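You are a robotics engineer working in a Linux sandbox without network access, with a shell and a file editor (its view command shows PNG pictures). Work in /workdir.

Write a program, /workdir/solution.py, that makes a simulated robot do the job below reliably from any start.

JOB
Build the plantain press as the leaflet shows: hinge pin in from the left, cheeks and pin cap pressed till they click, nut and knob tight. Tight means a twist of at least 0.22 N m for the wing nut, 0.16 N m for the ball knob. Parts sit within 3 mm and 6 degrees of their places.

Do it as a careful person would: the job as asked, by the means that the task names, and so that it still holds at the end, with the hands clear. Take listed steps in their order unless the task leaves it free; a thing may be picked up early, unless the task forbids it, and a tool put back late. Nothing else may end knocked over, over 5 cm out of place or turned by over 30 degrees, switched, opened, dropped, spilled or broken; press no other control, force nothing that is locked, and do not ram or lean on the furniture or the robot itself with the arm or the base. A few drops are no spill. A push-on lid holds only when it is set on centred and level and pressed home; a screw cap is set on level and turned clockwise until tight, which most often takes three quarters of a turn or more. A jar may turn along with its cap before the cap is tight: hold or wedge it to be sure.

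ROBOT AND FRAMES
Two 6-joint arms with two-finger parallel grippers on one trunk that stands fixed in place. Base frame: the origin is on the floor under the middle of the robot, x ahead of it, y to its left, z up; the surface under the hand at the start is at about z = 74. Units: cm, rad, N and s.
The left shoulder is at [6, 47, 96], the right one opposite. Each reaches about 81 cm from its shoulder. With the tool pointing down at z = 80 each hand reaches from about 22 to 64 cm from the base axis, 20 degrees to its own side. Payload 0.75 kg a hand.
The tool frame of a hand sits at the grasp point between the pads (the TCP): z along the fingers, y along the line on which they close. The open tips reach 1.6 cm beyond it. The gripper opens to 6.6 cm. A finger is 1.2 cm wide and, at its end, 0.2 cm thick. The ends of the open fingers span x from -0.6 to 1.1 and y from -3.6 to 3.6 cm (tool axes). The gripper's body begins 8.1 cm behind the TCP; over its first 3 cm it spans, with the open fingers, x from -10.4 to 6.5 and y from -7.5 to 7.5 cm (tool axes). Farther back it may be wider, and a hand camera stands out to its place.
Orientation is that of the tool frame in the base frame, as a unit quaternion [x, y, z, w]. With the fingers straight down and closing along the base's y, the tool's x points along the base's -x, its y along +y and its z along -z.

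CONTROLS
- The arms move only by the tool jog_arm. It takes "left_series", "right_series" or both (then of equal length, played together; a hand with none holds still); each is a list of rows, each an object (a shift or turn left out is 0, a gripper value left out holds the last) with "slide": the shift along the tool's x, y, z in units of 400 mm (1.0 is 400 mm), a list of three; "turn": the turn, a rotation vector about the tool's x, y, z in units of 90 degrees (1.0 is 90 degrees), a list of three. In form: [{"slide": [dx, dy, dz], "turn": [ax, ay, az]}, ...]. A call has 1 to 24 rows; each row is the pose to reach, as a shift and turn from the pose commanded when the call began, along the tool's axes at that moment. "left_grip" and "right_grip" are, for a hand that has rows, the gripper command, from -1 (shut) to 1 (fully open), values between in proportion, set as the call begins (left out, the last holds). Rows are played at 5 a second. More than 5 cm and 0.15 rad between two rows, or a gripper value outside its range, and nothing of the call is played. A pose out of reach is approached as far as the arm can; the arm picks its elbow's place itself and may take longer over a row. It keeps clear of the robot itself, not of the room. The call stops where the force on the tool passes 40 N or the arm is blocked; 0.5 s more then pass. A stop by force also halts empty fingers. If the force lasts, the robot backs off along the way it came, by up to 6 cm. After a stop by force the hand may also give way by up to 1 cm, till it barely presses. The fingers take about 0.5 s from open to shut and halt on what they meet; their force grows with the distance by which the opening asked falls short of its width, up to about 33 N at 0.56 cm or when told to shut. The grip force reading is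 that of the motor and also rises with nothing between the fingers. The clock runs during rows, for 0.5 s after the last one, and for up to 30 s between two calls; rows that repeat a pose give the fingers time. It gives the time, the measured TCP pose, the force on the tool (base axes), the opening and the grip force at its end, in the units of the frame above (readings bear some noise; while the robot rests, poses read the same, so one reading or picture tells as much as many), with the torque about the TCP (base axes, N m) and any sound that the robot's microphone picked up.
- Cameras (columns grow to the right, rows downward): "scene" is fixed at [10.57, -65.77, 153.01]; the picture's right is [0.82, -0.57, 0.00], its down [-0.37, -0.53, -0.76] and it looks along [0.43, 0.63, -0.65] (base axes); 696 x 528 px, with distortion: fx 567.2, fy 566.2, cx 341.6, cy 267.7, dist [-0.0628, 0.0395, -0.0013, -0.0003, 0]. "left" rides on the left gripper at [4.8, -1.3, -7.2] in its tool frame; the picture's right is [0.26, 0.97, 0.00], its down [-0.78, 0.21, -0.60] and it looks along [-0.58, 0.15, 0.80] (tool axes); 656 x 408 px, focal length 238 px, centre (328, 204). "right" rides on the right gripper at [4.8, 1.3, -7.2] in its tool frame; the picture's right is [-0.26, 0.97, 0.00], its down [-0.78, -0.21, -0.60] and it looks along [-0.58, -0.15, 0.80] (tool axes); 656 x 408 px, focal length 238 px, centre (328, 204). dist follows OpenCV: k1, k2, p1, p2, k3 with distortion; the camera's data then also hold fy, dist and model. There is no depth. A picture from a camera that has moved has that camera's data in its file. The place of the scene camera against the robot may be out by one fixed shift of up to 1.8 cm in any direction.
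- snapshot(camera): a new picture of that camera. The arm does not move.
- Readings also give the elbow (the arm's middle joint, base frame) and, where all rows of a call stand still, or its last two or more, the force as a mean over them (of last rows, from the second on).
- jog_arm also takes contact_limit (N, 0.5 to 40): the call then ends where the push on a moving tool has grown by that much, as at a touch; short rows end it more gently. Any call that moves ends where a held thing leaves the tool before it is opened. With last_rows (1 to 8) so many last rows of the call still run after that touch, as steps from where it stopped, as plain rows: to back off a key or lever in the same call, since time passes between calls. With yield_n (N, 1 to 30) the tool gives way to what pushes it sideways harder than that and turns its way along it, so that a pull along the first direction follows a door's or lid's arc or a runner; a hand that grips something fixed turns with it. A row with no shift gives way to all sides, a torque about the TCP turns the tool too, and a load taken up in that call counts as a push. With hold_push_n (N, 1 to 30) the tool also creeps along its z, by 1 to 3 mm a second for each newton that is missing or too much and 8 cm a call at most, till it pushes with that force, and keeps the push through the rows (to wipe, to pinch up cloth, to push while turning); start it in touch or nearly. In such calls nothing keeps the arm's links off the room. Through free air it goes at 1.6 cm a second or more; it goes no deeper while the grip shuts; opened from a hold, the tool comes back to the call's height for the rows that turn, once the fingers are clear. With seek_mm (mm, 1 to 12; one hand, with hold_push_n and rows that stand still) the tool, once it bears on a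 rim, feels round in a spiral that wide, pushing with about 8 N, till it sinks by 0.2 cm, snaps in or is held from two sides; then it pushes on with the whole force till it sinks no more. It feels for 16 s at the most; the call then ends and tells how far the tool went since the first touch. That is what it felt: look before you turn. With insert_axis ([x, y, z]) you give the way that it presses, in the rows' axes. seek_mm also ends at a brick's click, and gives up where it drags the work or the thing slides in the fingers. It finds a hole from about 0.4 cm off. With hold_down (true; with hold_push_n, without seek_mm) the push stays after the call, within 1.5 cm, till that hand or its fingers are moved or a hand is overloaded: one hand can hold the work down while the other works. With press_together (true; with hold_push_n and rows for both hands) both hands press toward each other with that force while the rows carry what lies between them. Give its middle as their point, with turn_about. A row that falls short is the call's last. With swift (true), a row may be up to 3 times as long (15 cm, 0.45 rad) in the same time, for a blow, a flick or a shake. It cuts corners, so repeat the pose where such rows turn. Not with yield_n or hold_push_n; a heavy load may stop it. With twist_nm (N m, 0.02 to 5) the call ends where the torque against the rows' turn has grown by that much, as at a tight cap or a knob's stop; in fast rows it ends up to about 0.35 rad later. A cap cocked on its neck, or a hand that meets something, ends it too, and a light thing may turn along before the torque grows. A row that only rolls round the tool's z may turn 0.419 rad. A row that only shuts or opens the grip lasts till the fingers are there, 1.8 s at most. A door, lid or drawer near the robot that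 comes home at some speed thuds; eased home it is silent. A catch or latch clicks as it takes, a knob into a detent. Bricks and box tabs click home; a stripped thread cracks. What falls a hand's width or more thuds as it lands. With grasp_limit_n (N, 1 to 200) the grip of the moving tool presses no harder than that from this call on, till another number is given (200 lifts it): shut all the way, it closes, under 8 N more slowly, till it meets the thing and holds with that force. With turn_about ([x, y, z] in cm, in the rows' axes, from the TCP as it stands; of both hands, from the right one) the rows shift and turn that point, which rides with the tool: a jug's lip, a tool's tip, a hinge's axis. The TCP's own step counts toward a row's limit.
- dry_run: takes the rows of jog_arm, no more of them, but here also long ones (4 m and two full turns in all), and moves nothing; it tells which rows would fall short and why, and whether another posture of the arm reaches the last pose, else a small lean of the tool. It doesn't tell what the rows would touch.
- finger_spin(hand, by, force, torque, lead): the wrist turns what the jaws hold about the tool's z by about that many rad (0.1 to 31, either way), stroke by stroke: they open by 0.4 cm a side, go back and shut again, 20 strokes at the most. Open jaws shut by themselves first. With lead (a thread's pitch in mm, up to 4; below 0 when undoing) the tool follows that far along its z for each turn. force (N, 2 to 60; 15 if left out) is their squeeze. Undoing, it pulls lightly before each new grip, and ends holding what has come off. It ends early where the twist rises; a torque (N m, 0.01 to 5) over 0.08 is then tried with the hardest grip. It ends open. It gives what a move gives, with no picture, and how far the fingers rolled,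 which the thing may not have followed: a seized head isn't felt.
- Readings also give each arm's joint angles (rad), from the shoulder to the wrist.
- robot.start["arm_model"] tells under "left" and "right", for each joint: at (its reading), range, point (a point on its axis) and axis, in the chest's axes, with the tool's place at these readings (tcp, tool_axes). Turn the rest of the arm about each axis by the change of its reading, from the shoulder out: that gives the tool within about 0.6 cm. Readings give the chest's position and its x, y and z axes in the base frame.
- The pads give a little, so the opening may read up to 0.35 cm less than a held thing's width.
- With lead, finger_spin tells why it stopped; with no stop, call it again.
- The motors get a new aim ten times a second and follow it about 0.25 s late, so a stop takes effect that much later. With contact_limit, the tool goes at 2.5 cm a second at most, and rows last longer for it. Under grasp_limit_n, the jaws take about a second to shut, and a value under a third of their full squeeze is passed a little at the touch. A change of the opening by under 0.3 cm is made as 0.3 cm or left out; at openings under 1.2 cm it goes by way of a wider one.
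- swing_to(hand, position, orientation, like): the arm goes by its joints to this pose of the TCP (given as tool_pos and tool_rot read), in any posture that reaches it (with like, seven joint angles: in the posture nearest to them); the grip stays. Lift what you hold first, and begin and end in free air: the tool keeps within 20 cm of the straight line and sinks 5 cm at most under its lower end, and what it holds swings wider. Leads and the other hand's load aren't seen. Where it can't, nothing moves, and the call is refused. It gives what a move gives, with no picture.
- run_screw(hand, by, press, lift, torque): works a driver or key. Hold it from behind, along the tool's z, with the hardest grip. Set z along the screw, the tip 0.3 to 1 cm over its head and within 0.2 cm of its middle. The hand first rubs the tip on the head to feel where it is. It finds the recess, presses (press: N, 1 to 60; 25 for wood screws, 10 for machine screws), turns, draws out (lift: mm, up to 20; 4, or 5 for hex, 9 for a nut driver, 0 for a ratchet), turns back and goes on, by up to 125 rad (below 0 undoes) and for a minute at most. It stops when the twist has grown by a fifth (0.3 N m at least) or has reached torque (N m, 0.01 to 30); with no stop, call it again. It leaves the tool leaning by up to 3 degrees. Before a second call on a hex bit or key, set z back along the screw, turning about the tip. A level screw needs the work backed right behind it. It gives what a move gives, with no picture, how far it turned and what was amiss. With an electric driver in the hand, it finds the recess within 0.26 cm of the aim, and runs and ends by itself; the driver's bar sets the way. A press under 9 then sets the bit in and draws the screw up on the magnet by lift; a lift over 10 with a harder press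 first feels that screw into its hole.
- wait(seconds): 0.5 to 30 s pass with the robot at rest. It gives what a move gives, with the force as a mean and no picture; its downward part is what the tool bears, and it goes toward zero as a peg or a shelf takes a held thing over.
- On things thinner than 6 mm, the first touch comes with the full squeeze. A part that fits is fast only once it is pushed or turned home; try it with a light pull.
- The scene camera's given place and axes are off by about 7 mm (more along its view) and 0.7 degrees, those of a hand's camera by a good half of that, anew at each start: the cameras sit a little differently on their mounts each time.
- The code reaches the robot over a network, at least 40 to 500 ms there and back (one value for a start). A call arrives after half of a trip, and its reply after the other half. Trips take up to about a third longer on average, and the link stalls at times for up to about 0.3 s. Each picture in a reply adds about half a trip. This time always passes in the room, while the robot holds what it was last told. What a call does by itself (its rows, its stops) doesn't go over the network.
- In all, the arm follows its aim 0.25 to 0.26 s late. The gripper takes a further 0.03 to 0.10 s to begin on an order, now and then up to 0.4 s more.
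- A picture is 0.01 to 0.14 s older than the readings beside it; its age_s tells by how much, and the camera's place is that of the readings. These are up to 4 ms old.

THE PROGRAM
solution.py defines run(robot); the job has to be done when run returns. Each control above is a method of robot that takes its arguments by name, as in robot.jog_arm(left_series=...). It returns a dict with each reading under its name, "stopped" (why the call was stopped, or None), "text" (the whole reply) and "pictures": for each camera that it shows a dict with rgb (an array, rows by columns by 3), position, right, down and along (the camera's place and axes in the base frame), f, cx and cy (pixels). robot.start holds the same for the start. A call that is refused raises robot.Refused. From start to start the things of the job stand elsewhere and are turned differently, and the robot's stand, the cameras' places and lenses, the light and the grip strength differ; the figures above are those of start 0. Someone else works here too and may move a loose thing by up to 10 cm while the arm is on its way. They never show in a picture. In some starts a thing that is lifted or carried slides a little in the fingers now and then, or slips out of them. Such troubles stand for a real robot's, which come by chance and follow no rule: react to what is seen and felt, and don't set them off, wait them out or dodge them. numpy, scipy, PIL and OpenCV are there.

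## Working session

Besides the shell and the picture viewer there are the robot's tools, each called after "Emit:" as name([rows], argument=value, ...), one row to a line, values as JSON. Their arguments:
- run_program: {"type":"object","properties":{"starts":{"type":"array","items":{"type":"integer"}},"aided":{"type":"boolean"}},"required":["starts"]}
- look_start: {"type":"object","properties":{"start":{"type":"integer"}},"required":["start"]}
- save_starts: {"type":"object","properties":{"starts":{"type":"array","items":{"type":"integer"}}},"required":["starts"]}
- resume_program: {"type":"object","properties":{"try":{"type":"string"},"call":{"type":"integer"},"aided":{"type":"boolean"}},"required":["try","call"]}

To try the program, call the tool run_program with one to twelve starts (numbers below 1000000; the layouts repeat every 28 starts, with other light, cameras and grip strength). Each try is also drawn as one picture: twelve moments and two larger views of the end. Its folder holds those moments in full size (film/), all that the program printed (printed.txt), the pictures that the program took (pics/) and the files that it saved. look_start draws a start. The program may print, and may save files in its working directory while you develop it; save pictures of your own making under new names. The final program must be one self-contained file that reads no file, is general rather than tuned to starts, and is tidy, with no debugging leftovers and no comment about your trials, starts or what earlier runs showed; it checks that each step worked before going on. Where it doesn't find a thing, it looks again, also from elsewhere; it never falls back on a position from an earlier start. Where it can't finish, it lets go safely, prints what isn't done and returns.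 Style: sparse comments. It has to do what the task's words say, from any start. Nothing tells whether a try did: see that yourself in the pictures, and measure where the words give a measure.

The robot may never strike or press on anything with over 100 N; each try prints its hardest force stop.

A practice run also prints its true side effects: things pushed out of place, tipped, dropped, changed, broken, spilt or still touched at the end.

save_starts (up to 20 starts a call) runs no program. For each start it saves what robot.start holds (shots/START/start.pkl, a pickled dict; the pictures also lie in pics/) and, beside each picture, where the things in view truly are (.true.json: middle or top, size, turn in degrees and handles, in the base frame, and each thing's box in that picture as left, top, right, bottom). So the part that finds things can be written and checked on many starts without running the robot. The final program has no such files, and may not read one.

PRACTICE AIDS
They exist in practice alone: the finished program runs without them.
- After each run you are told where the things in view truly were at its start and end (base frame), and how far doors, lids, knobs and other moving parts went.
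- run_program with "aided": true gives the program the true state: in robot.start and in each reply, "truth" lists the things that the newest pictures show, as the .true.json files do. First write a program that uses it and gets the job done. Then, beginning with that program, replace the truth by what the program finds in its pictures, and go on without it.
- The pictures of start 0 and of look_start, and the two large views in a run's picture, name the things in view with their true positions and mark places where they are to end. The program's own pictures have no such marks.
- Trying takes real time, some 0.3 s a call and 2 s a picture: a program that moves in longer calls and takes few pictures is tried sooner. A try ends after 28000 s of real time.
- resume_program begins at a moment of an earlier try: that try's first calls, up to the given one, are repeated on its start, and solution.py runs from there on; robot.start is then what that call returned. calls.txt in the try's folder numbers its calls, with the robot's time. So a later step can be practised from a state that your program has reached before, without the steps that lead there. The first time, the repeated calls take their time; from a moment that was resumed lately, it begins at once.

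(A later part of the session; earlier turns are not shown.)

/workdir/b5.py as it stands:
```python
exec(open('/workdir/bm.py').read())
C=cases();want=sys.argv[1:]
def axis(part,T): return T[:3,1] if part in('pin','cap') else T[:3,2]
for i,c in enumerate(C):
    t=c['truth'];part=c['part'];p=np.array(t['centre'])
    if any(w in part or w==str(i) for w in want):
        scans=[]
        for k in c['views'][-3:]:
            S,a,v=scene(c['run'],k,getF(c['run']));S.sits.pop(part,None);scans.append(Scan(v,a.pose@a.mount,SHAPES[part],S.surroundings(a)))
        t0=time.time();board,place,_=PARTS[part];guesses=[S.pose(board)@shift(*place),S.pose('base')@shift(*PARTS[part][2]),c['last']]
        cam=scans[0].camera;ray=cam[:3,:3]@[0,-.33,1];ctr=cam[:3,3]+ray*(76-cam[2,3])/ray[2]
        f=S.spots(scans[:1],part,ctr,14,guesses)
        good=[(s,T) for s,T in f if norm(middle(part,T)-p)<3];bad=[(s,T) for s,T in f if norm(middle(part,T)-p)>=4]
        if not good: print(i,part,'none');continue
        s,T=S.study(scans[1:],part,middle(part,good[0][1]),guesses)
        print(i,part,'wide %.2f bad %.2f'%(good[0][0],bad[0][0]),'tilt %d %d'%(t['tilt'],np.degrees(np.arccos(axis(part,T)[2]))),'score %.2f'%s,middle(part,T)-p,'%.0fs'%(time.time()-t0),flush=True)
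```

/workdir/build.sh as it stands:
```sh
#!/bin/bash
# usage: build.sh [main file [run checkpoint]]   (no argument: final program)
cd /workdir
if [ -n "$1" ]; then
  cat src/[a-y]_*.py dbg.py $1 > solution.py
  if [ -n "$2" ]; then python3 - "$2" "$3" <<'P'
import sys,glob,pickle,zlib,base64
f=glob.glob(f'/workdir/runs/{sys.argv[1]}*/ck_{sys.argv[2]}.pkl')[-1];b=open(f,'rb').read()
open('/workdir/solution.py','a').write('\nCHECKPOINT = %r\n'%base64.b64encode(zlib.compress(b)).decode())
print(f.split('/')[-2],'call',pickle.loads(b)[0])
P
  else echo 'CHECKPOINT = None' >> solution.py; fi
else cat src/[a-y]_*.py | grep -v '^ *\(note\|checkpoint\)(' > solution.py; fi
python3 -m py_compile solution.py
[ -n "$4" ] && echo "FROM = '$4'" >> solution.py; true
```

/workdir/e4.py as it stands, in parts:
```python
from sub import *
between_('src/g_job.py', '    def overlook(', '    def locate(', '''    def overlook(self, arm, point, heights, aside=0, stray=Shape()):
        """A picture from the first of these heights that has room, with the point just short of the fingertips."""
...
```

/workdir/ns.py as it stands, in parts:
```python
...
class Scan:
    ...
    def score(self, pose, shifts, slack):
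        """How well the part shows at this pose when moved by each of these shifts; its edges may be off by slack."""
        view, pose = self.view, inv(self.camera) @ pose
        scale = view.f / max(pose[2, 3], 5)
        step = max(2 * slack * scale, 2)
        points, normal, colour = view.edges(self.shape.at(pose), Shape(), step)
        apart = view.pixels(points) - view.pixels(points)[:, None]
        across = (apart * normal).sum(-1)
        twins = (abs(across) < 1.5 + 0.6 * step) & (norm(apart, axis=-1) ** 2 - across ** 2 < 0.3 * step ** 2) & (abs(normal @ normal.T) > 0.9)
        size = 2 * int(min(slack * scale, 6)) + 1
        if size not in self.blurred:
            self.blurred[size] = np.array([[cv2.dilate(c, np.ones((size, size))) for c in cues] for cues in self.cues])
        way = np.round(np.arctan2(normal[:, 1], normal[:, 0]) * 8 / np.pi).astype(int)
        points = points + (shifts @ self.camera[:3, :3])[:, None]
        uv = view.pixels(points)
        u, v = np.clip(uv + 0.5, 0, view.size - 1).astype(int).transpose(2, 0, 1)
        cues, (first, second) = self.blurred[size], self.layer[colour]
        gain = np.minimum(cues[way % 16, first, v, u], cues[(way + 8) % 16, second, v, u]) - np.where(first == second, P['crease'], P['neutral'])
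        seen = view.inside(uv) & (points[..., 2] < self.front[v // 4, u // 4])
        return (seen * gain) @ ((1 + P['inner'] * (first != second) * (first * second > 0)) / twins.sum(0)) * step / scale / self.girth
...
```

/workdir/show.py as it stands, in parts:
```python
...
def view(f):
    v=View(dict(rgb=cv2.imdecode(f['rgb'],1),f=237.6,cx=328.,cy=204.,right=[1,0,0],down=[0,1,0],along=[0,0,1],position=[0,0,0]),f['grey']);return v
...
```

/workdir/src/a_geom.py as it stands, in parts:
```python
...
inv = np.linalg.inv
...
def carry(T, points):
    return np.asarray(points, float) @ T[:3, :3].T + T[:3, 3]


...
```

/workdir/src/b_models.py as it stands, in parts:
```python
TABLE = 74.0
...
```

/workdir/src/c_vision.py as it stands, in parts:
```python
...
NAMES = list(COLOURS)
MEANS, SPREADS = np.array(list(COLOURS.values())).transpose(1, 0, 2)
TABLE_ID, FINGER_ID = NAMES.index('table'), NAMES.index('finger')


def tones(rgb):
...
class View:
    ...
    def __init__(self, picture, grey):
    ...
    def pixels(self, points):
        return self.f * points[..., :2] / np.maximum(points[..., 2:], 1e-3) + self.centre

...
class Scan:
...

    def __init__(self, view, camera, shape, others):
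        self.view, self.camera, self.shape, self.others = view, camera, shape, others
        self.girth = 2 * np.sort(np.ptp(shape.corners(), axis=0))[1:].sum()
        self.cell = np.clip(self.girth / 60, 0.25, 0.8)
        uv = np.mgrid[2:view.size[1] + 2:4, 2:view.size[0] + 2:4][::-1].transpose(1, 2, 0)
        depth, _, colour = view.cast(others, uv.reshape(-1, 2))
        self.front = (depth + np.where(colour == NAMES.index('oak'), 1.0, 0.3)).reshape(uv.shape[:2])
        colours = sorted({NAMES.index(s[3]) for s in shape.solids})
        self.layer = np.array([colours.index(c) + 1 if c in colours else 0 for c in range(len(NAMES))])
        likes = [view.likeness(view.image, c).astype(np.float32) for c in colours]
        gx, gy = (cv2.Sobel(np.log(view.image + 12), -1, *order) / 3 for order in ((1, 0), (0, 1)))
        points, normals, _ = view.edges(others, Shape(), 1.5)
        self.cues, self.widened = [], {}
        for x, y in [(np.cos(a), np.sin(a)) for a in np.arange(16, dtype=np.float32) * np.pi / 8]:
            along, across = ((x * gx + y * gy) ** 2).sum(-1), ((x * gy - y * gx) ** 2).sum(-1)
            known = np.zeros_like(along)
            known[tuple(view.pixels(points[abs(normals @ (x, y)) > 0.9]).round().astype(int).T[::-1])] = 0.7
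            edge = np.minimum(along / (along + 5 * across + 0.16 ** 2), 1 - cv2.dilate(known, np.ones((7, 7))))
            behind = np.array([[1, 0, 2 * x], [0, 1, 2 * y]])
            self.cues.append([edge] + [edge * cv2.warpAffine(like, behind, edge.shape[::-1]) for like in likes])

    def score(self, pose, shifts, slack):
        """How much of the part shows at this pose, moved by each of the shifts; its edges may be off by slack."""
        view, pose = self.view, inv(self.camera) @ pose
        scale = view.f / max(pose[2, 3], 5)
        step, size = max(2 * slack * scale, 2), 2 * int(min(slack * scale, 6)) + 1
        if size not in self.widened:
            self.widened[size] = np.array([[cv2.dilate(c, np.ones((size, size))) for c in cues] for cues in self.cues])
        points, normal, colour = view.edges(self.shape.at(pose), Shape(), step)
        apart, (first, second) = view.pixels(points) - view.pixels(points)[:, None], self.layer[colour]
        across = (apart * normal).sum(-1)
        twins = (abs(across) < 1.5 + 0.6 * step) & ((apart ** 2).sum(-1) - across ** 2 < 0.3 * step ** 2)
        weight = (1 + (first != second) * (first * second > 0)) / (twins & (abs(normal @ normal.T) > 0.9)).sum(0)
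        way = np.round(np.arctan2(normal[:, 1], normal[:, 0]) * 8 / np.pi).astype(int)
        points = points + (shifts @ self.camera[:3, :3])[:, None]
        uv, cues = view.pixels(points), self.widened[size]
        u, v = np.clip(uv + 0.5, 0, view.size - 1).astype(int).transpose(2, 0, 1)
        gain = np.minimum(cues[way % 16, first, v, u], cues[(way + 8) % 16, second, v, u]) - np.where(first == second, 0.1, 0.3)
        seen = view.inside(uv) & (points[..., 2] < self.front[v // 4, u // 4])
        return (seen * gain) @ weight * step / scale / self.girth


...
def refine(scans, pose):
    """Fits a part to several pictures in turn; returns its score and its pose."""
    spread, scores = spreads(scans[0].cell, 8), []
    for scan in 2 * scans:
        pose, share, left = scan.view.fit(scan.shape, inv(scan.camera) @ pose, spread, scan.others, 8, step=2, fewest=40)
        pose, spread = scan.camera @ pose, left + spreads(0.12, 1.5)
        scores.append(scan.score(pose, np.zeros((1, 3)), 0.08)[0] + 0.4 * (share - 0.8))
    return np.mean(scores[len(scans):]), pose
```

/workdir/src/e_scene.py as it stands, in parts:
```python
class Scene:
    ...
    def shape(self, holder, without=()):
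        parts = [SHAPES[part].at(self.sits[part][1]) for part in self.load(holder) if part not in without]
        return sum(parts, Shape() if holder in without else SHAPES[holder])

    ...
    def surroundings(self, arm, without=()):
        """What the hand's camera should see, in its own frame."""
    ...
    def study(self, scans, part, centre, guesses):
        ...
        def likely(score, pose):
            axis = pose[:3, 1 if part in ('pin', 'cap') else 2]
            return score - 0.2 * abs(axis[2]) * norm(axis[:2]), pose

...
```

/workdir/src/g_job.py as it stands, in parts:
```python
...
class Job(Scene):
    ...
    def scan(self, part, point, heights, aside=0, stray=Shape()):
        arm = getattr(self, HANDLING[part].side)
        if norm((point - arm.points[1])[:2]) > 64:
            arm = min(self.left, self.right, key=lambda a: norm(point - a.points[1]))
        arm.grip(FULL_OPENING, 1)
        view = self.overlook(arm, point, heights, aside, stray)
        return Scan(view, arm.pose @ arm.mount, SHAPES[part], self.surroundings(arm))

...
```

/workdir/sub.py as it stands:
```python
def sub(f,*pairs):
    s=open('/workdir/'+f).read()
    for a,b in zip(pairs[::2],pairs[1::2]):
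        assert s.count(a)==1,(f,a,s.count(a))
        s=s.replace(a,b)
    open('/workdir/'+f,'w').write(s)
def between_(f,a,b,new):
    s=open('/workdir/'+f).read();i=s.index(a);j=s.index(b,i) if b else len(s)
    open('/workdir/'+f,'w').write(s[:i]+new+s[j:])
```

```bash
cd /workdir; sed -i 's/return score - 0.2 \* abs(axis/return score - 0.3 * abs(axis/' src/e_scene.py; sed -i "s/^GROUPS=.*/GROUPS=[['nut','right cheek','stop','washer'],['washer','cap','left cheek','cup'],['cap','nut','left cheek','stop'],['right cheek','nut','punch','pin']]/" m6.py; ./build.sh m6.py
```

```text
(no output)
```

Emit:
run_program(starts=[0,1,2,3,4,5,6,7,8,9], aided=true)

```text
start 0: the program ran to its end; ended at 1216 s after 463 calls; force stops 2, the hardest at 46 N; side effects: none; picture: runs/061_start0/film.png
truly, at the start (base frame, cm): press base middle [58.1, 11.1, 75.2], turned -87.0 degrees; lever stop middle [44.3, 41.8, 77.7], turned -89.0 degrees; cup mould middle [60.1, 30.2, 76.6], turned -89.0 degrees; punch middle [45.6, 29.9, 78.8], turned -89.0 degrees; press lever middle [48.5, -17.2, 78.1], turned -92.0 degrees; hinge pin middle [51.8, 38.9, 76.8], turned 1.0 degrees; thick washer middle [41.1, -8.4, 76.3], turned -92.0 degrees; hinge cheek middle [59.8, 44.7, 79.4], turned -89.0 degrees; hinge cheek middle [59.9, 38.7, 79.4], turned -89.0 degrees; pin cap middle [41.3, -1.9, 76.2], turned -2.0 degrees; wing nut middle [49.3, -3.7, 76.3], turned -92.0 degrees; ball knob middle [56.7, -5.4, 77.7], turned -92.0 degrees; press board middle [52.5, 36.0, 75.4], turned -89.0 degrees; lever board middle [49.1, -9.7, 75.4], turned -92.0 degrees
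truly, at the end (base frame, cm): press base middle [35.0, 10.0, 75.2], turned -90.0 degrees; cup mould middle [36.1, 9.9, 77.1], turned 17.0 degrees; punch middle [45.7, 29.8, 78.8], turned -91.0 degrees; press lever middle [48.4, -17.2, 78.1], turned -92.0 degrees; hinge pin middle [52.0, 39.2, 76.8], turned -179.0 degrees; thick washer middle [52.1, -42.4, 74.2], turned -166.0 degrees; hinge cheek middle [43.5, 12.6, 79.0], turned 90.0 degrees; hinge cheek middle [59.9, 38.7, 79.4], turned -89.0 degrees; pin cap middle [38.5, -41.4, 75.0], turned -159.0 degrees; wing nut middle [49.2, -3.7, 76.3], turned -92.0 degrees; ball knob middle [56.6, -5.5, 77.7], turned -92.0 degrees; lever board middle [49.0, -9.7, 75.4], turned -92.0 degrees; press board middle [52.5, 36.0, 75.4], turned -89.0 degrees
[119 282s v32] RESULT washer True
[166 398s v41] RESULT cap True
[287 756s v71] RESULT left cheek True
[324 851s v79]  ROBOT jog_arm ['stopped in row 9 (left hand): the force on the tool passed its limit at 46 N (the readings are from after the stop)']
[326 855s v79]  ROBOT jog_arm ['stopped in row 9 (left hand): the force on the tool passed its limit at 40 N (the readings are from after the stop)']
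Trouble: the fingers have missed the cup
[463 1215s v112] RESULT cup True

start 1: the program ran to its end; ended at 1359 s after 489 calls; force stops 12, the hardest at 45 N; side effects: none; picture: runs/061_start1/film.png
truly, at the start (base frame, cm): press base middle [55.8, 9.7, 75.2], turned -88.0 degrees; lever stop middle [45.8, 40.8, 77.7], turned -77.0 degrees; cup mould middle [63.6, 32.6, 76.6], turned -77.0 degrees; punch middle [49.5, 29.3, 78.8], turned -77.0 degrees; press lever middle [53.6, -23.8, 78.1], turned -103.0 degrees; hinge pin middle [53.8, 39.4, 76.8], turned 13.0 degrees; thick washer middle [48.1, -13.8, 76.3], turned -103.0 degrees; hinge cheek middle [60.3, 46.7, 79.4], turned -77.0 degrees; hinge cheek middle [61.7, 40.8, 79.4], turned -77.0 degrees; pin cap middle [49.6, -7.4, 76.2], turned -13.0 degrees; wing nut middle [57.0, -10.7, 76.3], turned -103.0 degrees; ball knob middle [64.0, -13.9, 77.7], turned -103.0 degrees; lever board middle [55.7, -16.6, 75.4], turned -103.0 degrees; press board middle [55.0, 36.7, 75.4], turned -77.0 degrees
truly, at the end (base frame, cm): press base middle [37.2, 7.8, 75.2], turned -86.0 degrees; lever stop middle [31.8, 7.4, 77.5], turned -136.0 degrees; cup mould middle [68.4, 33.0, 76.6], turned -77.0 degrees; punch middle [54.2, 29.7, 78.8], turned -77.0 degrees; press lever middle [53.5, -23.9, 78.1], turned -103.0 degrees; hinge pin middle [58.5, 39.9, 76.8], turned -167.0 degrees; thick washer middle [48.0, -13.9, 76.3], turned -103.0 degrees; hinge cheek middle [45.6, 10.9, 79.0], turned -86.0 degrees; hinge cheek middle [66.6, 41.3, 79.4], turned -76.0 degrees; pin cap middle [35.7, -31.6, 75.0], turned -55.0 degrees; wing nut middle [47.2, -44.4, 74.9], turned -153.0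 degrees; ball knob middle [63.9, -13.9, 77.7], turned -103.0 degrees; lever board middle [55.6, -16.7, 75.4], turned -103.0 degrees; press board middle [59.8, 37.2, 75.4], turned -77.0 degrees
[122 300s v35] RESULT cap True
Trouble: the fingers have missed the nut
[232 662s v56] RESULT nut True
[268 776s v65]  ROBOT jog_arm ['stopped in row 9 (left hand): the force on the tool passed its limit at 40 N (the readings are from after the stop)']
[270 780s v65]  ROBOT jog_arm ['stopped in row 11 (left hand): the force on the tool passed its limit at 40 N (the readings are from after the stop)']
[272 784s v65]  ROBOT jog_arm ['stopped in row 12 (left hand): the force on the tool passed its limit at 41 N (the readings are from after the stop)']
[274 789s v65]  ROBOT jog_arm ['stopped in row 13 (left hand): the force on the tool passed its limit at 40 N (the readings are from after the stop)']
[276 794s v65]  ROBOT jog_arm ['stopped in row 14 (left hand): the force on the tool passed its limit at 40 N (the readings are from after the stop)']
[278 798s v65]  ROBOT jog_arm ['stopped in row 13 (left hand): the force on the tool passed its limit at 40 N (the readings are from after the stop)']
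[280 802s v65]  ROBOT jog_arm ['stopped in row 12 (left hand): the force on the tool passed its limit at 40 N (the readings are from after the stop)']
Trouble: the fingers have missed the left cheek
[304 886s v70]  ROBOT jog_arm ['stopped in row 10 (left hand): the force on the tool passed its limit at 40 N (the readings are from after the stop)']
[306 891s v70]  ROBOT jog_arm ['stopped in row 13 (left hand): the force on the tool passed its limit at 40 N (the readings are from after the stop)']
[308 895s v70]  ROBOT jog_arm ['stopped in row 13 (left hand): the force on the tool passed its limit at 40 N (the readings are from after the stop)']
[311 903s v70]  ROBOT jog_arm ['stopped in row 12 (left hand): the force on the tool passed its limit at 45 N (the readings are from after the stop)']
[313 907s v70]  ROBOT jog_arm ['stopped in row 13 (left hand): the force on the tool passed its limit at 40 N (the readings are from after the stop)']
Trouble: the fingers have missed the left cheek
[403 1159s v90] RESULT left cheek True
[489 1358s v112] RESULT stop True

start 2: the program ran to its end; ended at 3252 s after 884 calls; force stops 2, the hardest at 47 N; side effects: press cheek1 was dropped, not set down; press punch was dropped, not set down; press pin was dropped, not set down; picture: runs/061_start2/film.png
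truly, at the start (base frame, cm): press base middle [54.3, 10.0, 75.2], turned -97.0 degrees; lever stop middle [51.1, 44.0, 77.7], turned -110.0 degrees; cup mould middle [61.6, 27.4, 76.6], turned -110.0 degrees; punch middle [48.0, 32.3, 78.8], turned -110.0 degrees; press lever middle [58.7, -22.4, 78.1], turned -89.0 degrees; hinge pin middle [57.1, 38.5, 76.8], turned -20.0 degrees; thick washer middle [51.0, -14.0, 76.3], turned -89.0 degrees; hinge cheek middle [66.6, 41.1, 79.4], turned -110.0 degrees; hinge cheek middle [64.5, 35.4, 79.4], turned -110.0 degrees; pin cap middle [50.9, -7.5, 76.2], turned 1.0 degrees; wing nut middle [58.9, -8.9, 76.3], turned -89.0 degrees; ball knob middle [66.4, -10.3, 77.7], turned -89.0 degrees; lever board middle [59.0, -14.9, 75.4], turned -89.0 degrees; press board middle [56.6, 35.6, 75.4], turned -110.0 degrees
truly, at the end (base frame, cm): press base middle [37.6, 6.6, 75.2], turned -99.0 degrees; lever stop middle [51.1, 44.0, 77.7], turned -110.0 degrees; cup mould middle [61.6, 27.5, 76.6], turned -110.0 degrees; punch middle [51.6, 53.0, 77.7], turned 179.0 degrees; press lever middle [58.7, -22.5, 78.1], turned -89.0 degrees; hinge pin middle [51.4, 48.7, 75.6], turned 73.0 degrees; thick washer middle [50.9, -14.2, 76.3], turned -89.0 degrees; hinge cheek middle [66.5, 41.1, 79.4], turned -110.0 degrees; hinge cheek middle [45.6, 2.7, 79.0], turned 81.0 degrees; pin cap middle [50.7, -7.7, 76.2], turned 1.0 degrees; wing nut middle [21.2, 2.8, 74.8], turned -178.0 degrees; ball knob middle [66.3, -10.4, 77.7], turned -89.0 degrees; press board middle [56.6, 35.6, 75.4], turned -110.0 degrees; lever board middle [58.9, -15.0, 75.4], turned -89.0 degrees
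Trouble: the right cheek is not where it was
Trouble: the right cheek is not where it was
[266 812s v68] RESULT right cheek True
[583 2222s v151]  ROBOT jog_arm ['stopped in row 8 (left hand): the force on the tool passed its limit at 47 N (the readings are from after the stop)']
[595 2274s v154]  ROBOT jog_arm ['stopped in row 13 (left hand): the force on the tool passed its limit at 40 N (the readings are from after the stop)']
Trouble: the nut is nowhere to be seen
Trouble: the nut lies out of reach
Trouble: the nut lies out of reach
Trouble: the nut lies out of reach
Trouble: the nut lies out of reach
Trouble: the nut lies out of reach
[739 2859s v185] RESULT nut False
[842 3153s v208] RESULT punch True
[884 3252s v217] RESULT pin True

start 3: the program did not end by itself; ended at 169 s after 71 calls; force stops 0; side effects: none; picture: runs/061_start3/film.png
truly, at the start (base frame, cm): press base middle [51.7, 8.9, 75.2], turned -89.0 degrees; lever stop middle [56.1, 37.3, 77.7], turned -72.0 degrees; cup mould middle [74.5, 30.6, 76.6], turned -72.0 degrees; punch middle [60.7, 26.2, 78.8], turned -72.0 degrees; press lever middle [55.4, -22.5, 78.1], turned -69.0 degrees; hinge pin middle [64.1, 36.6, 76.8], turned 18.0 degrees; thick washer middle [45.2, -17.3, 76.3], turned -69.0 degrees; hinge cheek middle [70.1, 44.4, 79.4], turned -72.0 degrees; hinge cheek middle [71.9, 38.7, 79.4], turned -72.0 degrees; pin cap middle [42.9, -11.2, 76.2], turned 21.0 degrees; wing nut middle [51.0, -9.8, 76.3], turned -69.0 degrees; ball knob middle [58.5, -8.5, 77.7], turned -69.0 degrees; lever board middle [53.1, -15.4, 75.4], turned -69.0 degrees
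truly, at the end (base frame, cm): press base middle [35.4, 6.2, 75.2], turned -90.0 degrees; lever stop middle [56.1, 37.3, 77.7], turned -72.0 degrees; cup mould middle [74.5, 30.6, 76.6], turned -72.0 degrees; punch middle [60.7, 26.2, 78.8], turned -72.0 degrees; press lever middle [55.3, -22.6, 78.1], turned -69.0 degrees; hinge pin middle [64.1, 36.6, 76.8], turned 18.0 degrees; thick washer middle [45.1, -17.4, 76.3], turned -69.0 degrees; hinge cheek middle [70.1, 44.4, 79.4], turned -72.0 degrees; hinge cheek middle [71.9, 38.7, 79.4], turned -72.0 degrees; pin cap middle [42.7, -11.4, 76.2], turned 21.0 degrees; wing nut middle [38.2, -9.5, 76.1], turned -115.0 degrees; ball knob middle [58.3, -8.6, 77.7], turned -69.0 degrees; lever board middle [52.9, -15.5, 75.4], turned -69.0 degrees; press board middle [65.6, 34.0, 75.4], turned -72.0 degrees; press leaflet middle [83.2, -16.3, 87.3], turned -91.0 degrees

start 4: the program did not end by itself; ended at 426 s after 142 calls; force stops 0; side effects: none; picture: runs/061_start4/film.png
truly, at the start (base frame, cm): press base middle [52.0, 10.4, 75.2], turned -97.0 degrees; lever stop middle [47.8, 44.8, 77.7], turned -102.0 degrees; cup mould middle [60.5, 30.0, 76.6], turned -102.0 degrees; punch middle [46.3, 32.9, 78.8], turned -102.0 degrees; press lever middle [53.2, -19.5, 78.1], turned -89.0 degrees; hinge pin middle [54.4, 40.3, 76.8], turned -12.0 degrees; thick washer middle [45.4, -11.2, 76.3], turned -89.0 degrees; hinge cheek middle [63.5, 44.2, 79.4], turned -102.0 degrees; hinge cheek middle [62.2, 38.3, 79.4], turned -102.0 degrees; pin cap middle [45.2, -4.7, 76.2], turned 2.0 degrees; wing nut middle [53.3, -6.0, 76.3], turned -89.0 degrees; ball knob middle [60.8,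 -7.4, 77.7], turned -89.0 degrees; press board middle [54.4, 37.4, 75.4], turned -102.0 degrees; lever board middle [53.4, -12.0, 75.4], turned -89.0 degrees
truly, at the end (base frame, cm): press base middle [36.6, 9.6, 75.2], turned -97.0 degrees; lever stop middle [47.8, 44.8, 77.7], turned -102.0 degrees; cup mould middle [60.5, 30.0, 76.6], turned -102.0 degrees; punch middle [46.3, 32.9, 78.8], turned -102.0 degrees; press lever middle [53.2, -19.5, 78.1], turned -89.0 degrees; hinge pin middle [54.4, 40.3, 76.8], turned -12.0 degrees; thick washer middle [45.4, -11.2, 76.3], turned -89.0 degrees; hinge cheek middle [63.4, 44.2, 79.4], turned -102.0 degrees; hinge cheek middle [31.8, 24.2, 78.0], turned 78.0 degrees; pin cap middle [45.2, -4.7, 76.2], turned 2.0 degrees; wing nut middle [53.3, -6.0, 76.3], turned -89.0 degrees; ball knob middle [60.8, -7.4, 77.7], turned -89.0 degrees; press board middle [54.4, 37.4, 75.4], turned -102.0 degrees; lever board middle [53.4, -12.0, 75.4], turned -89.0 degrees
Trouble: the right cheek is not where it was

start 5: the program ran to its end; ended at 730 s after 300 calls; force stops 0; side effects: none; picture: runs/061_start5/film.png
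truly, at the start (base frame, cm): press base middle [60.1, 11.0, 75.2], turned -93.0 degrees; lever stop middle [50.7, 40.1, 77.7], turned -71.0 degrees; cup mould middle [69.2, 33.7, 76.6], turned -71.0 degrees; punch middle [55.5, 29.1, 78.8], turned -71.0 degrees; press lever middle [53.9, -22.6, 78.1], turned -82.0 degrees; hinge pin middle [58.8, 39.6, 76.8], turned 19.0 degrees; thick washer middle [45.1, -15.2, 76.3], turned -82.0 degrees; hinge cheek middle [64.6, 47.4, 79.4], turned -71.0 degrees; hinge cheek middle [66.5, 41.7, 79.4], turned -71.0 degrees; pin cap middle [44.2, -8.8, 76.2], turned 8.0 degrees; wing nut middle [52.4, -9.2, 76.3], turned -82.0 degrees; ball knob middle [60.0, -9.6, 77.7], turned -82.0 degrees; lever board middle [53.2, -15.1, 75.4], turned -82.0 degrees
truly, at the end (base frame, cm): 
[90 211s v26] RESULT washer True
[139 331s v35] RESULT cap True
[241 601s v59] RESULT left cheek True
[300 730s v74] RESULT cup True

start 6: the program did not end by itself; ended at 224 s after 110 calls; force stops 0; side effects: none; picture: runs/061_start6/film.png
truly, at the start (base frame, cm): press base middle [55.7, 11.4, 75.2], turned -96.0 degrees; lever stop middle [42.4, 39.3, 77.7], turned -84.0 degrees; cup mould middle [59.0, 28.9, 76.6], turned -84.0 degrees; punch middle [44.6, 27.4, 78.8], turned -84.0 degrees; press lever middle [51.0, -21.8, 78.1], turned -80.0 degrees; hinge pin middle [50.1, 37.0, 76.8], turned 6.0 degrees; thick washer middle [42.0, -14.8, 76.3], turned -80.0 degrees; hinge cheek middle [57.5, 43.4, 79.4], turned -84.0 degrees; hinge cheek middle [58.2, 37.4, 79.4], turned -84.0 degrees; pin cap middle [40.8, -8.4, 76.2], turned 10.0 degrees; wing nut middle [49.0, -8.5, 76.3], turned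 -80.0 degrees; ball knob middle [56.6, -8.6, 77.7], turned -80.0 degrees; lever board middle [50.0, -14.4, 75.4], turned -80.0 degrees; press board middle [51.0, 34.1, 75.4], turned -84.0 degrees
truly, at the end (base frame, cm): press base middle [36.8, 6.5, 75.2], turned -96.0 degrees; lever stop middle [42.4, 39.3, 77.7], turned -84.0 degrees; cup mould middle [59.0, 28.9, 76.6], turned -84.0 degrees; punch middle [44.6, 27.4, 78.8], turned -84.0 degrees; press lever middle [50.9, -21.9, 78.1], turned -80.0 degrees; hinge pin middle [50.1, 37.0, 76.8], turned 6.0 degrees; thick washer middle [52.1, -42.2, 74.2], turned -180.0 degrees; hinge cheek middle [57.5, 43.4, 79.4], turned -84.0 degrees; hinge cheek middle [58.2, 37.4, 79.4], turned -84.0 degrees; pin cap middle [44.8, -14.3, 76.1], turned -44.0 degrees; wing nut middle [48.9, -8.5, 76.3], turned -80.0 degrees; ball knob middle [56.5, -8.7, 77.7], turned -80.0 degrees; lever board middle [49.9, -14.4, 75.4], turned -80.0 degrees; press board middle [51.0, 34.1, 75.4], turned -84.0 degrees; press leaflet middle [79.0, -22.7, 87.3], turned -95.0 degrees
[82 166s v25] RESULT washer True

start 7: the program did not end by itself; ended at 259 s after 104 calls; force stops 0; side effects: none; picture: runs/061_start7/film.png
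truly, at the start (base frame, cm): press base middle [54.7, 7.5, 75.2], turned -92.0 degrees; lever stop middle [49.1, 35.6, 77.7], turned -74.0 degrees; cup mould middle [67.3, 28.3, 76.6], turned -74.0 degrees; punch middle [53.4, 24.3, 78.8], turned -74.0 degrees; press lever middle [52.4, -23.9, 78.1], turned -106.0 degrees; hinge pin middle [57.1, 34.6, 76.8], turned 16.0 degrees; thick washer middle [47.4, -13.7, 76.3], turned -106.0 degrees; hinge cheek middle [63.3, 42.2, 79.4], turned -74.0 degrees; hinge cheek middle [65.0, 36.5, 79.4], turned -74.0 degrees; pin cap middle [49.1, -7.4, 76.2], turned -15.0 degrees; wing nut middle [56.4, -11.0, 76.3], turned -106.0 degrees; ball knob middle [63.2, -14.5, 77.7], turned -106.0 degrees; lever board middle [54.8, -16.8, 75.4], turned -106.0 degrees; press board middle [58.4, 32.0, 75.4], turned -74.0 degrees
truly, at the end (base frame, cm): press base middle [36.6, 6.6, 75.2], turned -90.0 degrees; lever stop middle [49.1, 35.6, 77.7], turned -74.0 degrees; cup mould middle [67.3, 28.3, 76.6], turned -74.0 degrees; punch middle [53.4, 24.3, 78.8], turned -74.0 degrees; press lever middle [52.4, -24.0, 78.1], turned -106.0 degrees; hinge pin middle [57.1, 34.6, 76.8], turned 16.0 degrees; thick washer middle [47.3, -13.8, 76.3], turned -106.0 degrees; hinge cheek middle [63.3, 42.2, 79.4], turned -74.0 degrees; hinge cheek middle [65.0, 36.5, 79.4], turned -74.0 degrees; pin cap middle [49.0, -7.5, 76.2], turned -15.0 degrees; wing nut middle [31.6, -20.1, 74.8], turned -137.0 degrees; ball knob middle [63.2, -14.6, 77.7], turned -106.0 degrees; lever board middle [54.7, -16.9, 75.4], turned -105.0 degrees; press board middle [58.4, 32.0, 75.4], turned -74.0 degrees

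start 8: the program ran to its end; ended at 876 s after 368 calls; force stops 0; side effects: none; picture: runs/061_start8/film.png
truly, at the start (base frame, cm): press base middle [57.8, 11.0, 75.2], turned -87.0 degrees; lever stop middle [38.8, 40.6, 77.7], turned -84.0 degrees; cup mould middle [55.5, 30.2, 76.6], turned -84.0 degrees; punch middle [41.1, 28.7, 78.8], turned -84.0 degrees; press lever middle [54.2, -18.8, 78.1], turned -84.0 degrees; hinge pin middle [46.6, 38.3, 76.8], turned 6.0 degrees; thick washer middle [45.6, -11.2, 76.3], turned -84.0 degrees; hinge cheek middle [54.0, 44.7, 79.4], turned -84.0 degrees; hinge cheek middle [54.6, 38.7, 79.4], turned -84.0 degrees; pin cap middle [44.9, -4.7, 76.2], turned 6.0 degrees; wing nut middle [53.1, -5.4, 76.3], turned -84.0 degrees; ball knob middle [60.7, -6.1, 77.7], turned -84.0 degrees; press board middle [47.4, 35.4, 75.4], turned -84.0 degrees; lever board middle [53.7, -11.3, 75.4], turned -84.0 degrees
truly, at the end (base frame, cm): press base middle [36.3, 8.3, 75.2], turned -90.0 degrees; cup mould middle [37.3, 8.3, 77.1], turned -160.0 degrees; punch middle [41.4, 28.6, 78.8], turned -84.0 degrees; press lever middle [54.1, -18.9, 78.1], turned -84.0 degrees; hinge pin middle [47.0, 37.8, 76.8], turned 6.0 degrees; thick washer middle [50.7, -42.4, 74.2], turned -149.0 degrees; hinge cheek middle [44.8, 10.9, 79.0], turned 90.0 degrees; hinge cheek middle [54.9, 38.6, 79.4], turned -84.0 degrees; pin cap middle [42.3, -42.9, 74.9], turned -46.0 degrees; wing nut middle [53.0, -5.4, 76.3], turned -84.0 degrees; ball knob middle [60.6, -6.1, 77.7], turned -84.0 degrees; lever board middle [53.7, -11.4, 75.4], turned -84.0 degrees; press board middle [47.7, 35.3, 75.4], turned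 -84.0 degrees
[83 176s v25] RESULT washer True
[156 364s v41] RESULT cap True
[252 598s v64] RESULT left cheek True
[368 876s v93] RESULT cup True

start 9: the program ran to its end; ended at 1035 s after 400 calls; force stops 3, the hardest at 46 N; side effects: none; picture: runs/061_start9/film.png
truly, at the start (base frame, cm): press base middle [55.2, 8.9, 75.2], turned -89.0 degrees; lever stop middle [48.8, 36.6, 77.7], turned -80.0 degrees; cup mould middle [66.2, 27.7, 76.6], turned -80.0 degrees; punch middle [52.0, 25.0, 78.8], turned -80.0 degrees; press lever middle [48.2, -22.6, 78.1], turned -117.0 degrees; hinge pin middle [56.7, 34.9, 76.8], turned 10.0 degrees; thick washer middle [45.2, -11.5, 76.3], turned -117.0 degrees; hinge cheek middle [63.6, 41.9, 79.4], turned -80.0 degrees; hinge cheek middle [64.7, 36.0, 79.4], turned -80.0 degrees; pin cap middle [48.1, -5.7, 76.2], turned -26.0 degrees; wing nut middle [54.6, -10.7, 76.3], turned -117.0 degrees; ball knob middle [60.7, -15.4, 77.7], turned -117.0 degrees; lever board middle [51.9, -16.0, 75.4], turned -117.0 degrees
truly, at the end (base frame, cm): press base middle [35.1, 8.5, 75.2], turned -90.0 degrees; lever stop middle [29.7, 8.5, 77.5], turned 9.0 degrees; cup mould middle [67.3, 26.7, 76.6], turned -76.0 degrees; punch middle [58.2, 22.6, 78.1], turned -23.0 degrees; press lever middle [47.8, -23.0, 78.1], turned -116.0 degrees; hinge pin middle [57.4, 33.4, 76.8], turned -166.0 degrees; thick washer middle [44.7, -12.0, 76.3], turned -116.0 degrees; hinge cheek middle [43.6, 11.2, 79.0], turned 90.0 degrees; hinge cheek middle [65.3, 34.9, 79.4], turned -76.0 degrees; pin cap middle [42.3, -42.0, 74.9], turned 148.0 degrees; wing nut middle [46.0, -39.2, 74.9], turned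 22.0 degrees; ball knob middle [60.2, -15.7, 77.7], turned -116.0 degrees; lever board middle [51.4, -16.5, 75.4], turned -116.0 degrees; press board middle [58.6, 30.7, 75.4], turned -76.0 degrees
[120 265s v34] RESULT cap True
[192 496s v50] RESULT nut True
[226 603s v58]  ROBOT jog_arm ['stopped in row 11 (left hand): the force on the tool passed its limit at 42 N (the readings are from after the stop)']
[229 610s v58]  ROBOT jog_arm ['stopped in row 10 (left hand): the force on the tool passed its limit at 46 N (the readings are from after the stop)']
[231 614s v58]  ROBOT jog_arm ['stopped in row 11 (left hand): the force on the tool passed its limit at 40 N (the readings are from after the stop)']
Trouble: the fingers have missed the left cheek
[315 844s v78] RESULT left cheek True
[400 1035s v100] RESULT stop True
```

```bash
cd /workdir; for s in 3 4 6 7; do echo == $s; ls runs/061_start$s | tr '\n' ' '; tail -3 runs/061_start$s/printed.txt; tail -3 runs/061_start$s/notes.txt | cut -c1-200; tail -2 runs/061_start$s/calls.txt | cut -c1-200; done; free -m; cat /sys/fs/cgroup/memory.max /sys/fs/cgroup/memory.events 2>/dev/null
```

```text
== 3
calls.txt ck_dropped_nut.pkl ck_ready.pkl film film.png notes.txt pics printed.txt solution.py [64 134s v19] spot nut 0 0.76 [ 39.55 -10.14  76.35]
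[67 156s v20] look lever board 0.76
[71 168s v21] look lever board 0.84
70 168.5 s jog_arm
71 168.8 s snapshot
== 4
calls.txt ck_dropped_right_cheek.pkl ck_ready.pkl ck_trouble_right_cheek_0.pkl film film.png notes.txt pics printed.txt solution.py Trouble: the right cheek is not where it was
[135 397s v37] spot right cheek 0 0.6 [32.41 24.   77.2 ]
[138 413s v38] look base 0.96
[142 425s v39] look base 0.96
141 424.9 s jog_arm
142 425.2 s snapshot
== 6
calls.txt ck_dropped_cap.pkl ck_dropped_washer.pkl ck_ready.pkl film film.png notes.txt pics printed.txt solution.py [82 166s v25] RESULT washer True
[103 205s v29] spot cap 0 0.77 [ 45.21 -14.31  76.09]
[106 214s v30] look lever board 0.9
[110 224s v31] look lever board 0.9
109 224.2 s jog_arm
110 224.3 s snapshot
== 7
calls.txt ck_dropped_nut.pkl ck_ready.pkl film film.png notes.txt pics printed.txt solution.py [97 226s v27] spot nut 0 0.54 [ 31.4  -20.25  75.26]
[100 248s v28] look lever board 0.93
[104 259s v29] look lever board 0.94
103 258.9 s jog_arm
104 259.1 s snapshot
               total        used        free      shared  buff/cache   available
Mem:            3984         288        3743          13         152        3695
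Swap:              0           0           0
```

```bash
cd /workdir; export OMP_NUM_THREADS=1; echo 'import resource;print(resource.getrusage(0).ru_maxrss/1e3,"MB")' >> b5.py; python3 b5.py 4; dmesg 2>/dev/null | tail -3; python3 - <<'E'
from sub import *
sub('src/c_vision.py',"def __init__(self, view, camera, shape, others):","def __init__(self, view, camera, shape, others, point):",
"        self.cues, self.widened = [], {}\n","        cues = []\n",
"""            behind = np.array([[1, 0, 2 * x], [0, 1, 2 * y]])
            self.cues.append([edge] + [edge * cv2.warpAffine(like, behind, edge.shape[::-1]) for like in likes])
""","""            behind = [cv2.warpAffine(like, np.array([[1, 0, 2 * x], [0, 1, 2 * y]]), edge.shape[::-1]) for like in likes]
            cues.append([(255 * edge * like).astype(np.uint8) for like in [1] + behind])
        self.cues = {}
        for slack in (self.cell, FINE_SLACK):
            kernel = np.ones((2 * int(min(slack * view.f / carry(inv(camera), point)[2], 6)) + 1,) * 2)
            self.cues[slack] = np.array([[cv2.dilate(cue, kernel) for cue in row] for row in cues])
""",
"""        step, size = max(2 * slack * scale, 2), 2 * int(min(slack * scale, 6)) + 1
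        if size not in self.widened:
            self.widened[size] = np.array([[cv2.dilate(c, np.ones((size, size))) for c in cues] for cues in self.cues])
""","""        step = max(2 * slack * scale, 2)
""","view.pixels(points), self.widened[size]","view.pixels(points), self.cues[slack]",
"second, v, u]) - np.where","second, v, u]) / 255 - np.where",
"np.zeros((1, 3)), 0.08)[0]","np.zeros((1, 3)), FINE_SLACK)[0]",
"TABLE_ID, FINGER_ID = NAMES.index('table'), NAMES.index('finger')\n","TABLE_ID, FINGER_ID = NAMES.index('table'), NAMES.index('finger')\nFINE_SLACK = 0.08\n")
sub('src/g_job.py',"SHAPES[part], self.surroundings(arm))","SHAPES[part], self.surroundings(arm), np.r_[point[:2], TABLE + 2])")
sub('b5.py',"S.surroundings(a)))","S.surroundings(a),np.r_[p[:2],76]))")
E
python3 b5.py 4 cap
```

```text
4 nut wide 0.48 bad 0.25 tilt 0 0 score 0.23 [-0.03  0.04 -0.07] 34s
1004.94 MB
4 nut wide 0.47 bad 0.29 tilt 0 0 score 0.22 [-0.03  0.04 -0.07] 31s
6 cap wide 0.61 bad 0.00 tilt 0 178 score 0.67 [-0.12 -0.04  0.01] 4s
12 cap wide 0.66 bad 0.10 tilt 90 90 score 0.43 [-0.36 -0.15 -0.01] 4s
19 cap wide 0.58 bad 0.00 tilt 90 88 score 0.61 [ 0.12 -0.29  0.  ] 4s
24 cap wide 0.59 bad 0.10 tilt 90 88 score 0.40 [ 1.47  0.38 -0.71] 4s
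31 cap wide 0.59 bad 0.00 tilt 90 90 score 0.64 [ 0.1  -0.43  0.  ] 5s
37 cap wide 0.76 bad 0.00 tilt 180 1 score 0.73 [-0.52  0.24  0.01] 4s
44 cap wide 0.50 bad 0.10 tilt 90 89 score 0.38 [ 0.31 -0.25 -0.01] 4s
51 cap wide 0.57 bad 0.01 tilt 0 178 score 0.58 [0.13 0.05 0.01] 4s
58 cap wide 0.54 bad 0.00 tilt 90 90 score 0.55 [-0.19  0.13 -0.01] 3s
546.556 MB
```

```bash
cd /workdir; f(){ grep -v "hold\|look\|over \|probe\|back \|drag\|calib\|study\|checkpoint" runs/061_start$1/notes.txt | cut -c1-230; }; f 1 | sed -n '/DROPPED nut/,/RESULT left cheek/p' | grep -v "ROBOT jog_arm \['stopped" | head -70
```

```text
[134 328s v38] DROPPED nut [44.06  3.41 90.68]
[142 345s v39] spot nut 0 0.33 [51.04  4.5  75.15]
[151 392s v41] locate nut 0 0.55 [ 50.94   4.71  74.02  -0.23   1.62 -21.08]
[151 392s v41] spot nut 0 0.17 [47.29 -2.   75.15]
[151 392s v41] spot nut 0 0.15 [47.9   3.92 78.43]
[151 392s v41] LOCATED nut (array([51. ,  4.7, 75. ]), 'z', array([ 0.03, -0.  ,  1.  ]), 'yaw -21') TRUTH [[[50.6, 4.3, 75.1], -111.0, 0]]
[151 392s v41] grip nut 81.86 44 0.03
[151 392s v41] turning nut 38.58 left [ 50.95   4.71  75.83  29.15 156.58  -5.4 ] 3.96 21
[155 420s v42] find nut 0.79 [ 12.05  -3.5   -8.59  -0.18   1.66 -22.58]
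[157 423s v43] find nut 0.69 [ 12.05  -3.53  -8.58  -0.14   1.7  -22.78]
[164 435s v43] at grip [ 0.02 -0.38 -0.03  0.48 -0.35  0.2 ]
[165 437s v43] width 0.29
[166 439s v43] TROUBLE the fingers have missed the nut
[174 457s v44] spot nut 0 0.51 [51.66  2.31 75.55]
[181 490s v46] locate nut 0 0.67 [  51.91    2.19   74.03    2.31   -0.72 -113.34]
[181 490s v46] spot nut 0 0.35 [47.87 15.79 75.45]
[181 490s v46] spot nut 0 0.28 [47.94 16.21 75.15]
[181 490s v46] LOCATED nut (array([51.9,  2.2, 75.1]), 'z', array([-0.03, -0.01,  1.  ]), 'yaw -113') TRUTH [[[51.6, 1.9, 75.1], -23.0, 0]]
[181 490s v46] grip nut 164.2 28 0.02
[181 490s v46] turning nut 14.76 left [ 51.76   2.24  75.83  30.82 149.25  -7.68] 1.76 28
[185 515s v47] find nut 0.72 [  13.06   -6.76   -8.74    5.38    0.81 -113.24]
[187 518s v48] find nut 0.79 [  13.13   -6.73   -8.73    5.41    0.87 -113.12]
[194 530s v48] at grip [-0.27 -0.05 -0.22 -0.09 -0.48  0.  ]
[195 532s v48] width 1.66
[197 536s v49] rest nut 1.54 [ 28.01  -6.01  74.02  -1.92   0.18 170.78] [ 28.05  -5.94  75.96 121.72 102.13 -30.81]
[200 546s v50] search base 0
[204 556s v50] put [-0.23  0.11 -0.05  0.37  0.56 -0.14] [0.1 1.1 4.1]
[211 575s v51] spot nut 0 0.59 [27.99 -5.75 75.04]
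[218 609s v53] locate nut 0 0.61 [ 27.89  -5.94  74.05   4.46  -1.45 163.62]
[218 609s v53] spot nut 0 0.55 [27.63 -5.84 75.45]
[218 609s v53] spot nut 0 0.36 [26.74  4.75 77.55]
[218 609s v53] LOCATED nut (array([27.9, -6. , 75.1]), 'z', array([ 0.05, -0.03,  1.  ]), 'yaw 164') TRUTH [[[27.9, -6.1, 75.1], -106.0, 0]]
[218 609s v53] grip nut 2.6 20 2.33
[222 634s v54] find nut 0.59 [-11.36 -13.33  -8.56   4.24  -1.45 160.24]
[224 637s v55] find nut 0.52 [-11.34 -13.37  -8.57   4.12  -1.37 160.39]
[225 640s v55] at grip [-0.08 -0.02 -0.1  -0.01 -0.38  0.43]
[226 642s v55] width 1.69
[232 662s v56] RESULT nut True
[232 662s v56] grip left cheek 0.03 4 0.42
[235 668s v57] find left cheek 0.96 [ 0.01  0.02  0.   -0.05  0.02  0.12]
[237 671s v58] find left cheek 0.95 [-0.02  0.03  0.   -0.    0.03  0.2 ]
[239 676s v58] at grip [-0.03  0.01  0.16  0.14 -0.21 -0.06]
[240 678s v58] width 1.33
[244 687s v59] DROPPED left cheek [58.44 40.38 86.79]
[251 700s v60] spot left cheek 0 0.12 [63.05 29.53 79.09]
[251 700s v60] spot left cheek 0 0.1 [44.99 10.17 78.29]
[251 700s v60] spot left cheek 0 0.09 [65.11 28.95 77.38]
[254 713s v61] spot left cheek 1 0.59 [44.73 34.31 77.42]
[261 741s v63] locate left cheek 1 0.67 [  40.78   33.42   77.36 -116.3   -19.43 -117.59]
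[261 741s v63] spot left cheek 1 0.22 [48.19 36.03 79.09]
[261 741s v63] spot left cheek 1 0.13 [41.84 31.96 77.46]
[261 741s v63] LOCATED left cheek (array([44.6, 34.7, 77.4]), 'z', array([0.95, 0.33, 0.01]), 'yaw -161') TRUTH [[[44.6, 34.5, 77.4], -71.0, 90], [[61.7, 40.8, 79.4], -77.0, 0]]
[261 741s v63] turning left cheek 0.36 left [  46.31   35.32   77.86   22.81 -136.43    8.76] 1.38 -42
[265 771s v64] find left cheek 0.97 [ -22.1    -8.63    1.96 -122.46   -3.96 -123.6 ]
[267 773s v65] find left cheek 0.95 [ -22.1    -8.45    1.95 -120.64    0.51 -121.12]
[281 803s v65] at grip [ 1.38 -1.01 -4.08  1.98 -5.97  1.87]
[282 805s v65] width 0.0
[283 807s v65] TROUBLE the fingers have missed the left cheek
[290 820s v66] spot left cheek 0 0.57 [45.66 35.08 78.17]
[297 850s v68] locate left cheek 0 0.64 [  42.69   33.61   77.37 -116.62  -18.92 -116.94]
[297 850s v68] spot left cheek 0 0.48 [46.93 34.7  77.38]
[297 850s v68] spot left cheek 0 0.33 [48.33 35.6  79.09]
[297 850s v68] LOCATED left cheek (array([46.5, 34.9, 77.4]), 'z', array([0.95, 0.32, 0.  ]), 'yaw -161') TRUTH [[[46.6, 34.7, 77.4], -71.0, 90], [[63.8, 41.1, 79.4], -77.0, 0]]
[297 850s v68] turning left cheek 0.39 left [  48.22   35.51   77.84   22.77 -136.44    8.74] 1.4 -42
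[301 880s v69] find left cheek 0.93 [ -22.1    -8.61    2.05 -122.77   -3.46 -123.39]
[303 883s v70] find left cheek 0.95 [ -22.12   -8.46    2.04 -121.05    0.39 -121.36]
[315 912s v70] at grip [ 1.25 -0.74 -3.79  1.89 -5.35  1.64]
[316 914s v70] width 0.0
[317 915s v70] TROUBLE the fingers have missed the left cheek
[326 932s v71] spot left cheek 0 0.66 [47.58 35.19 78.29]
```

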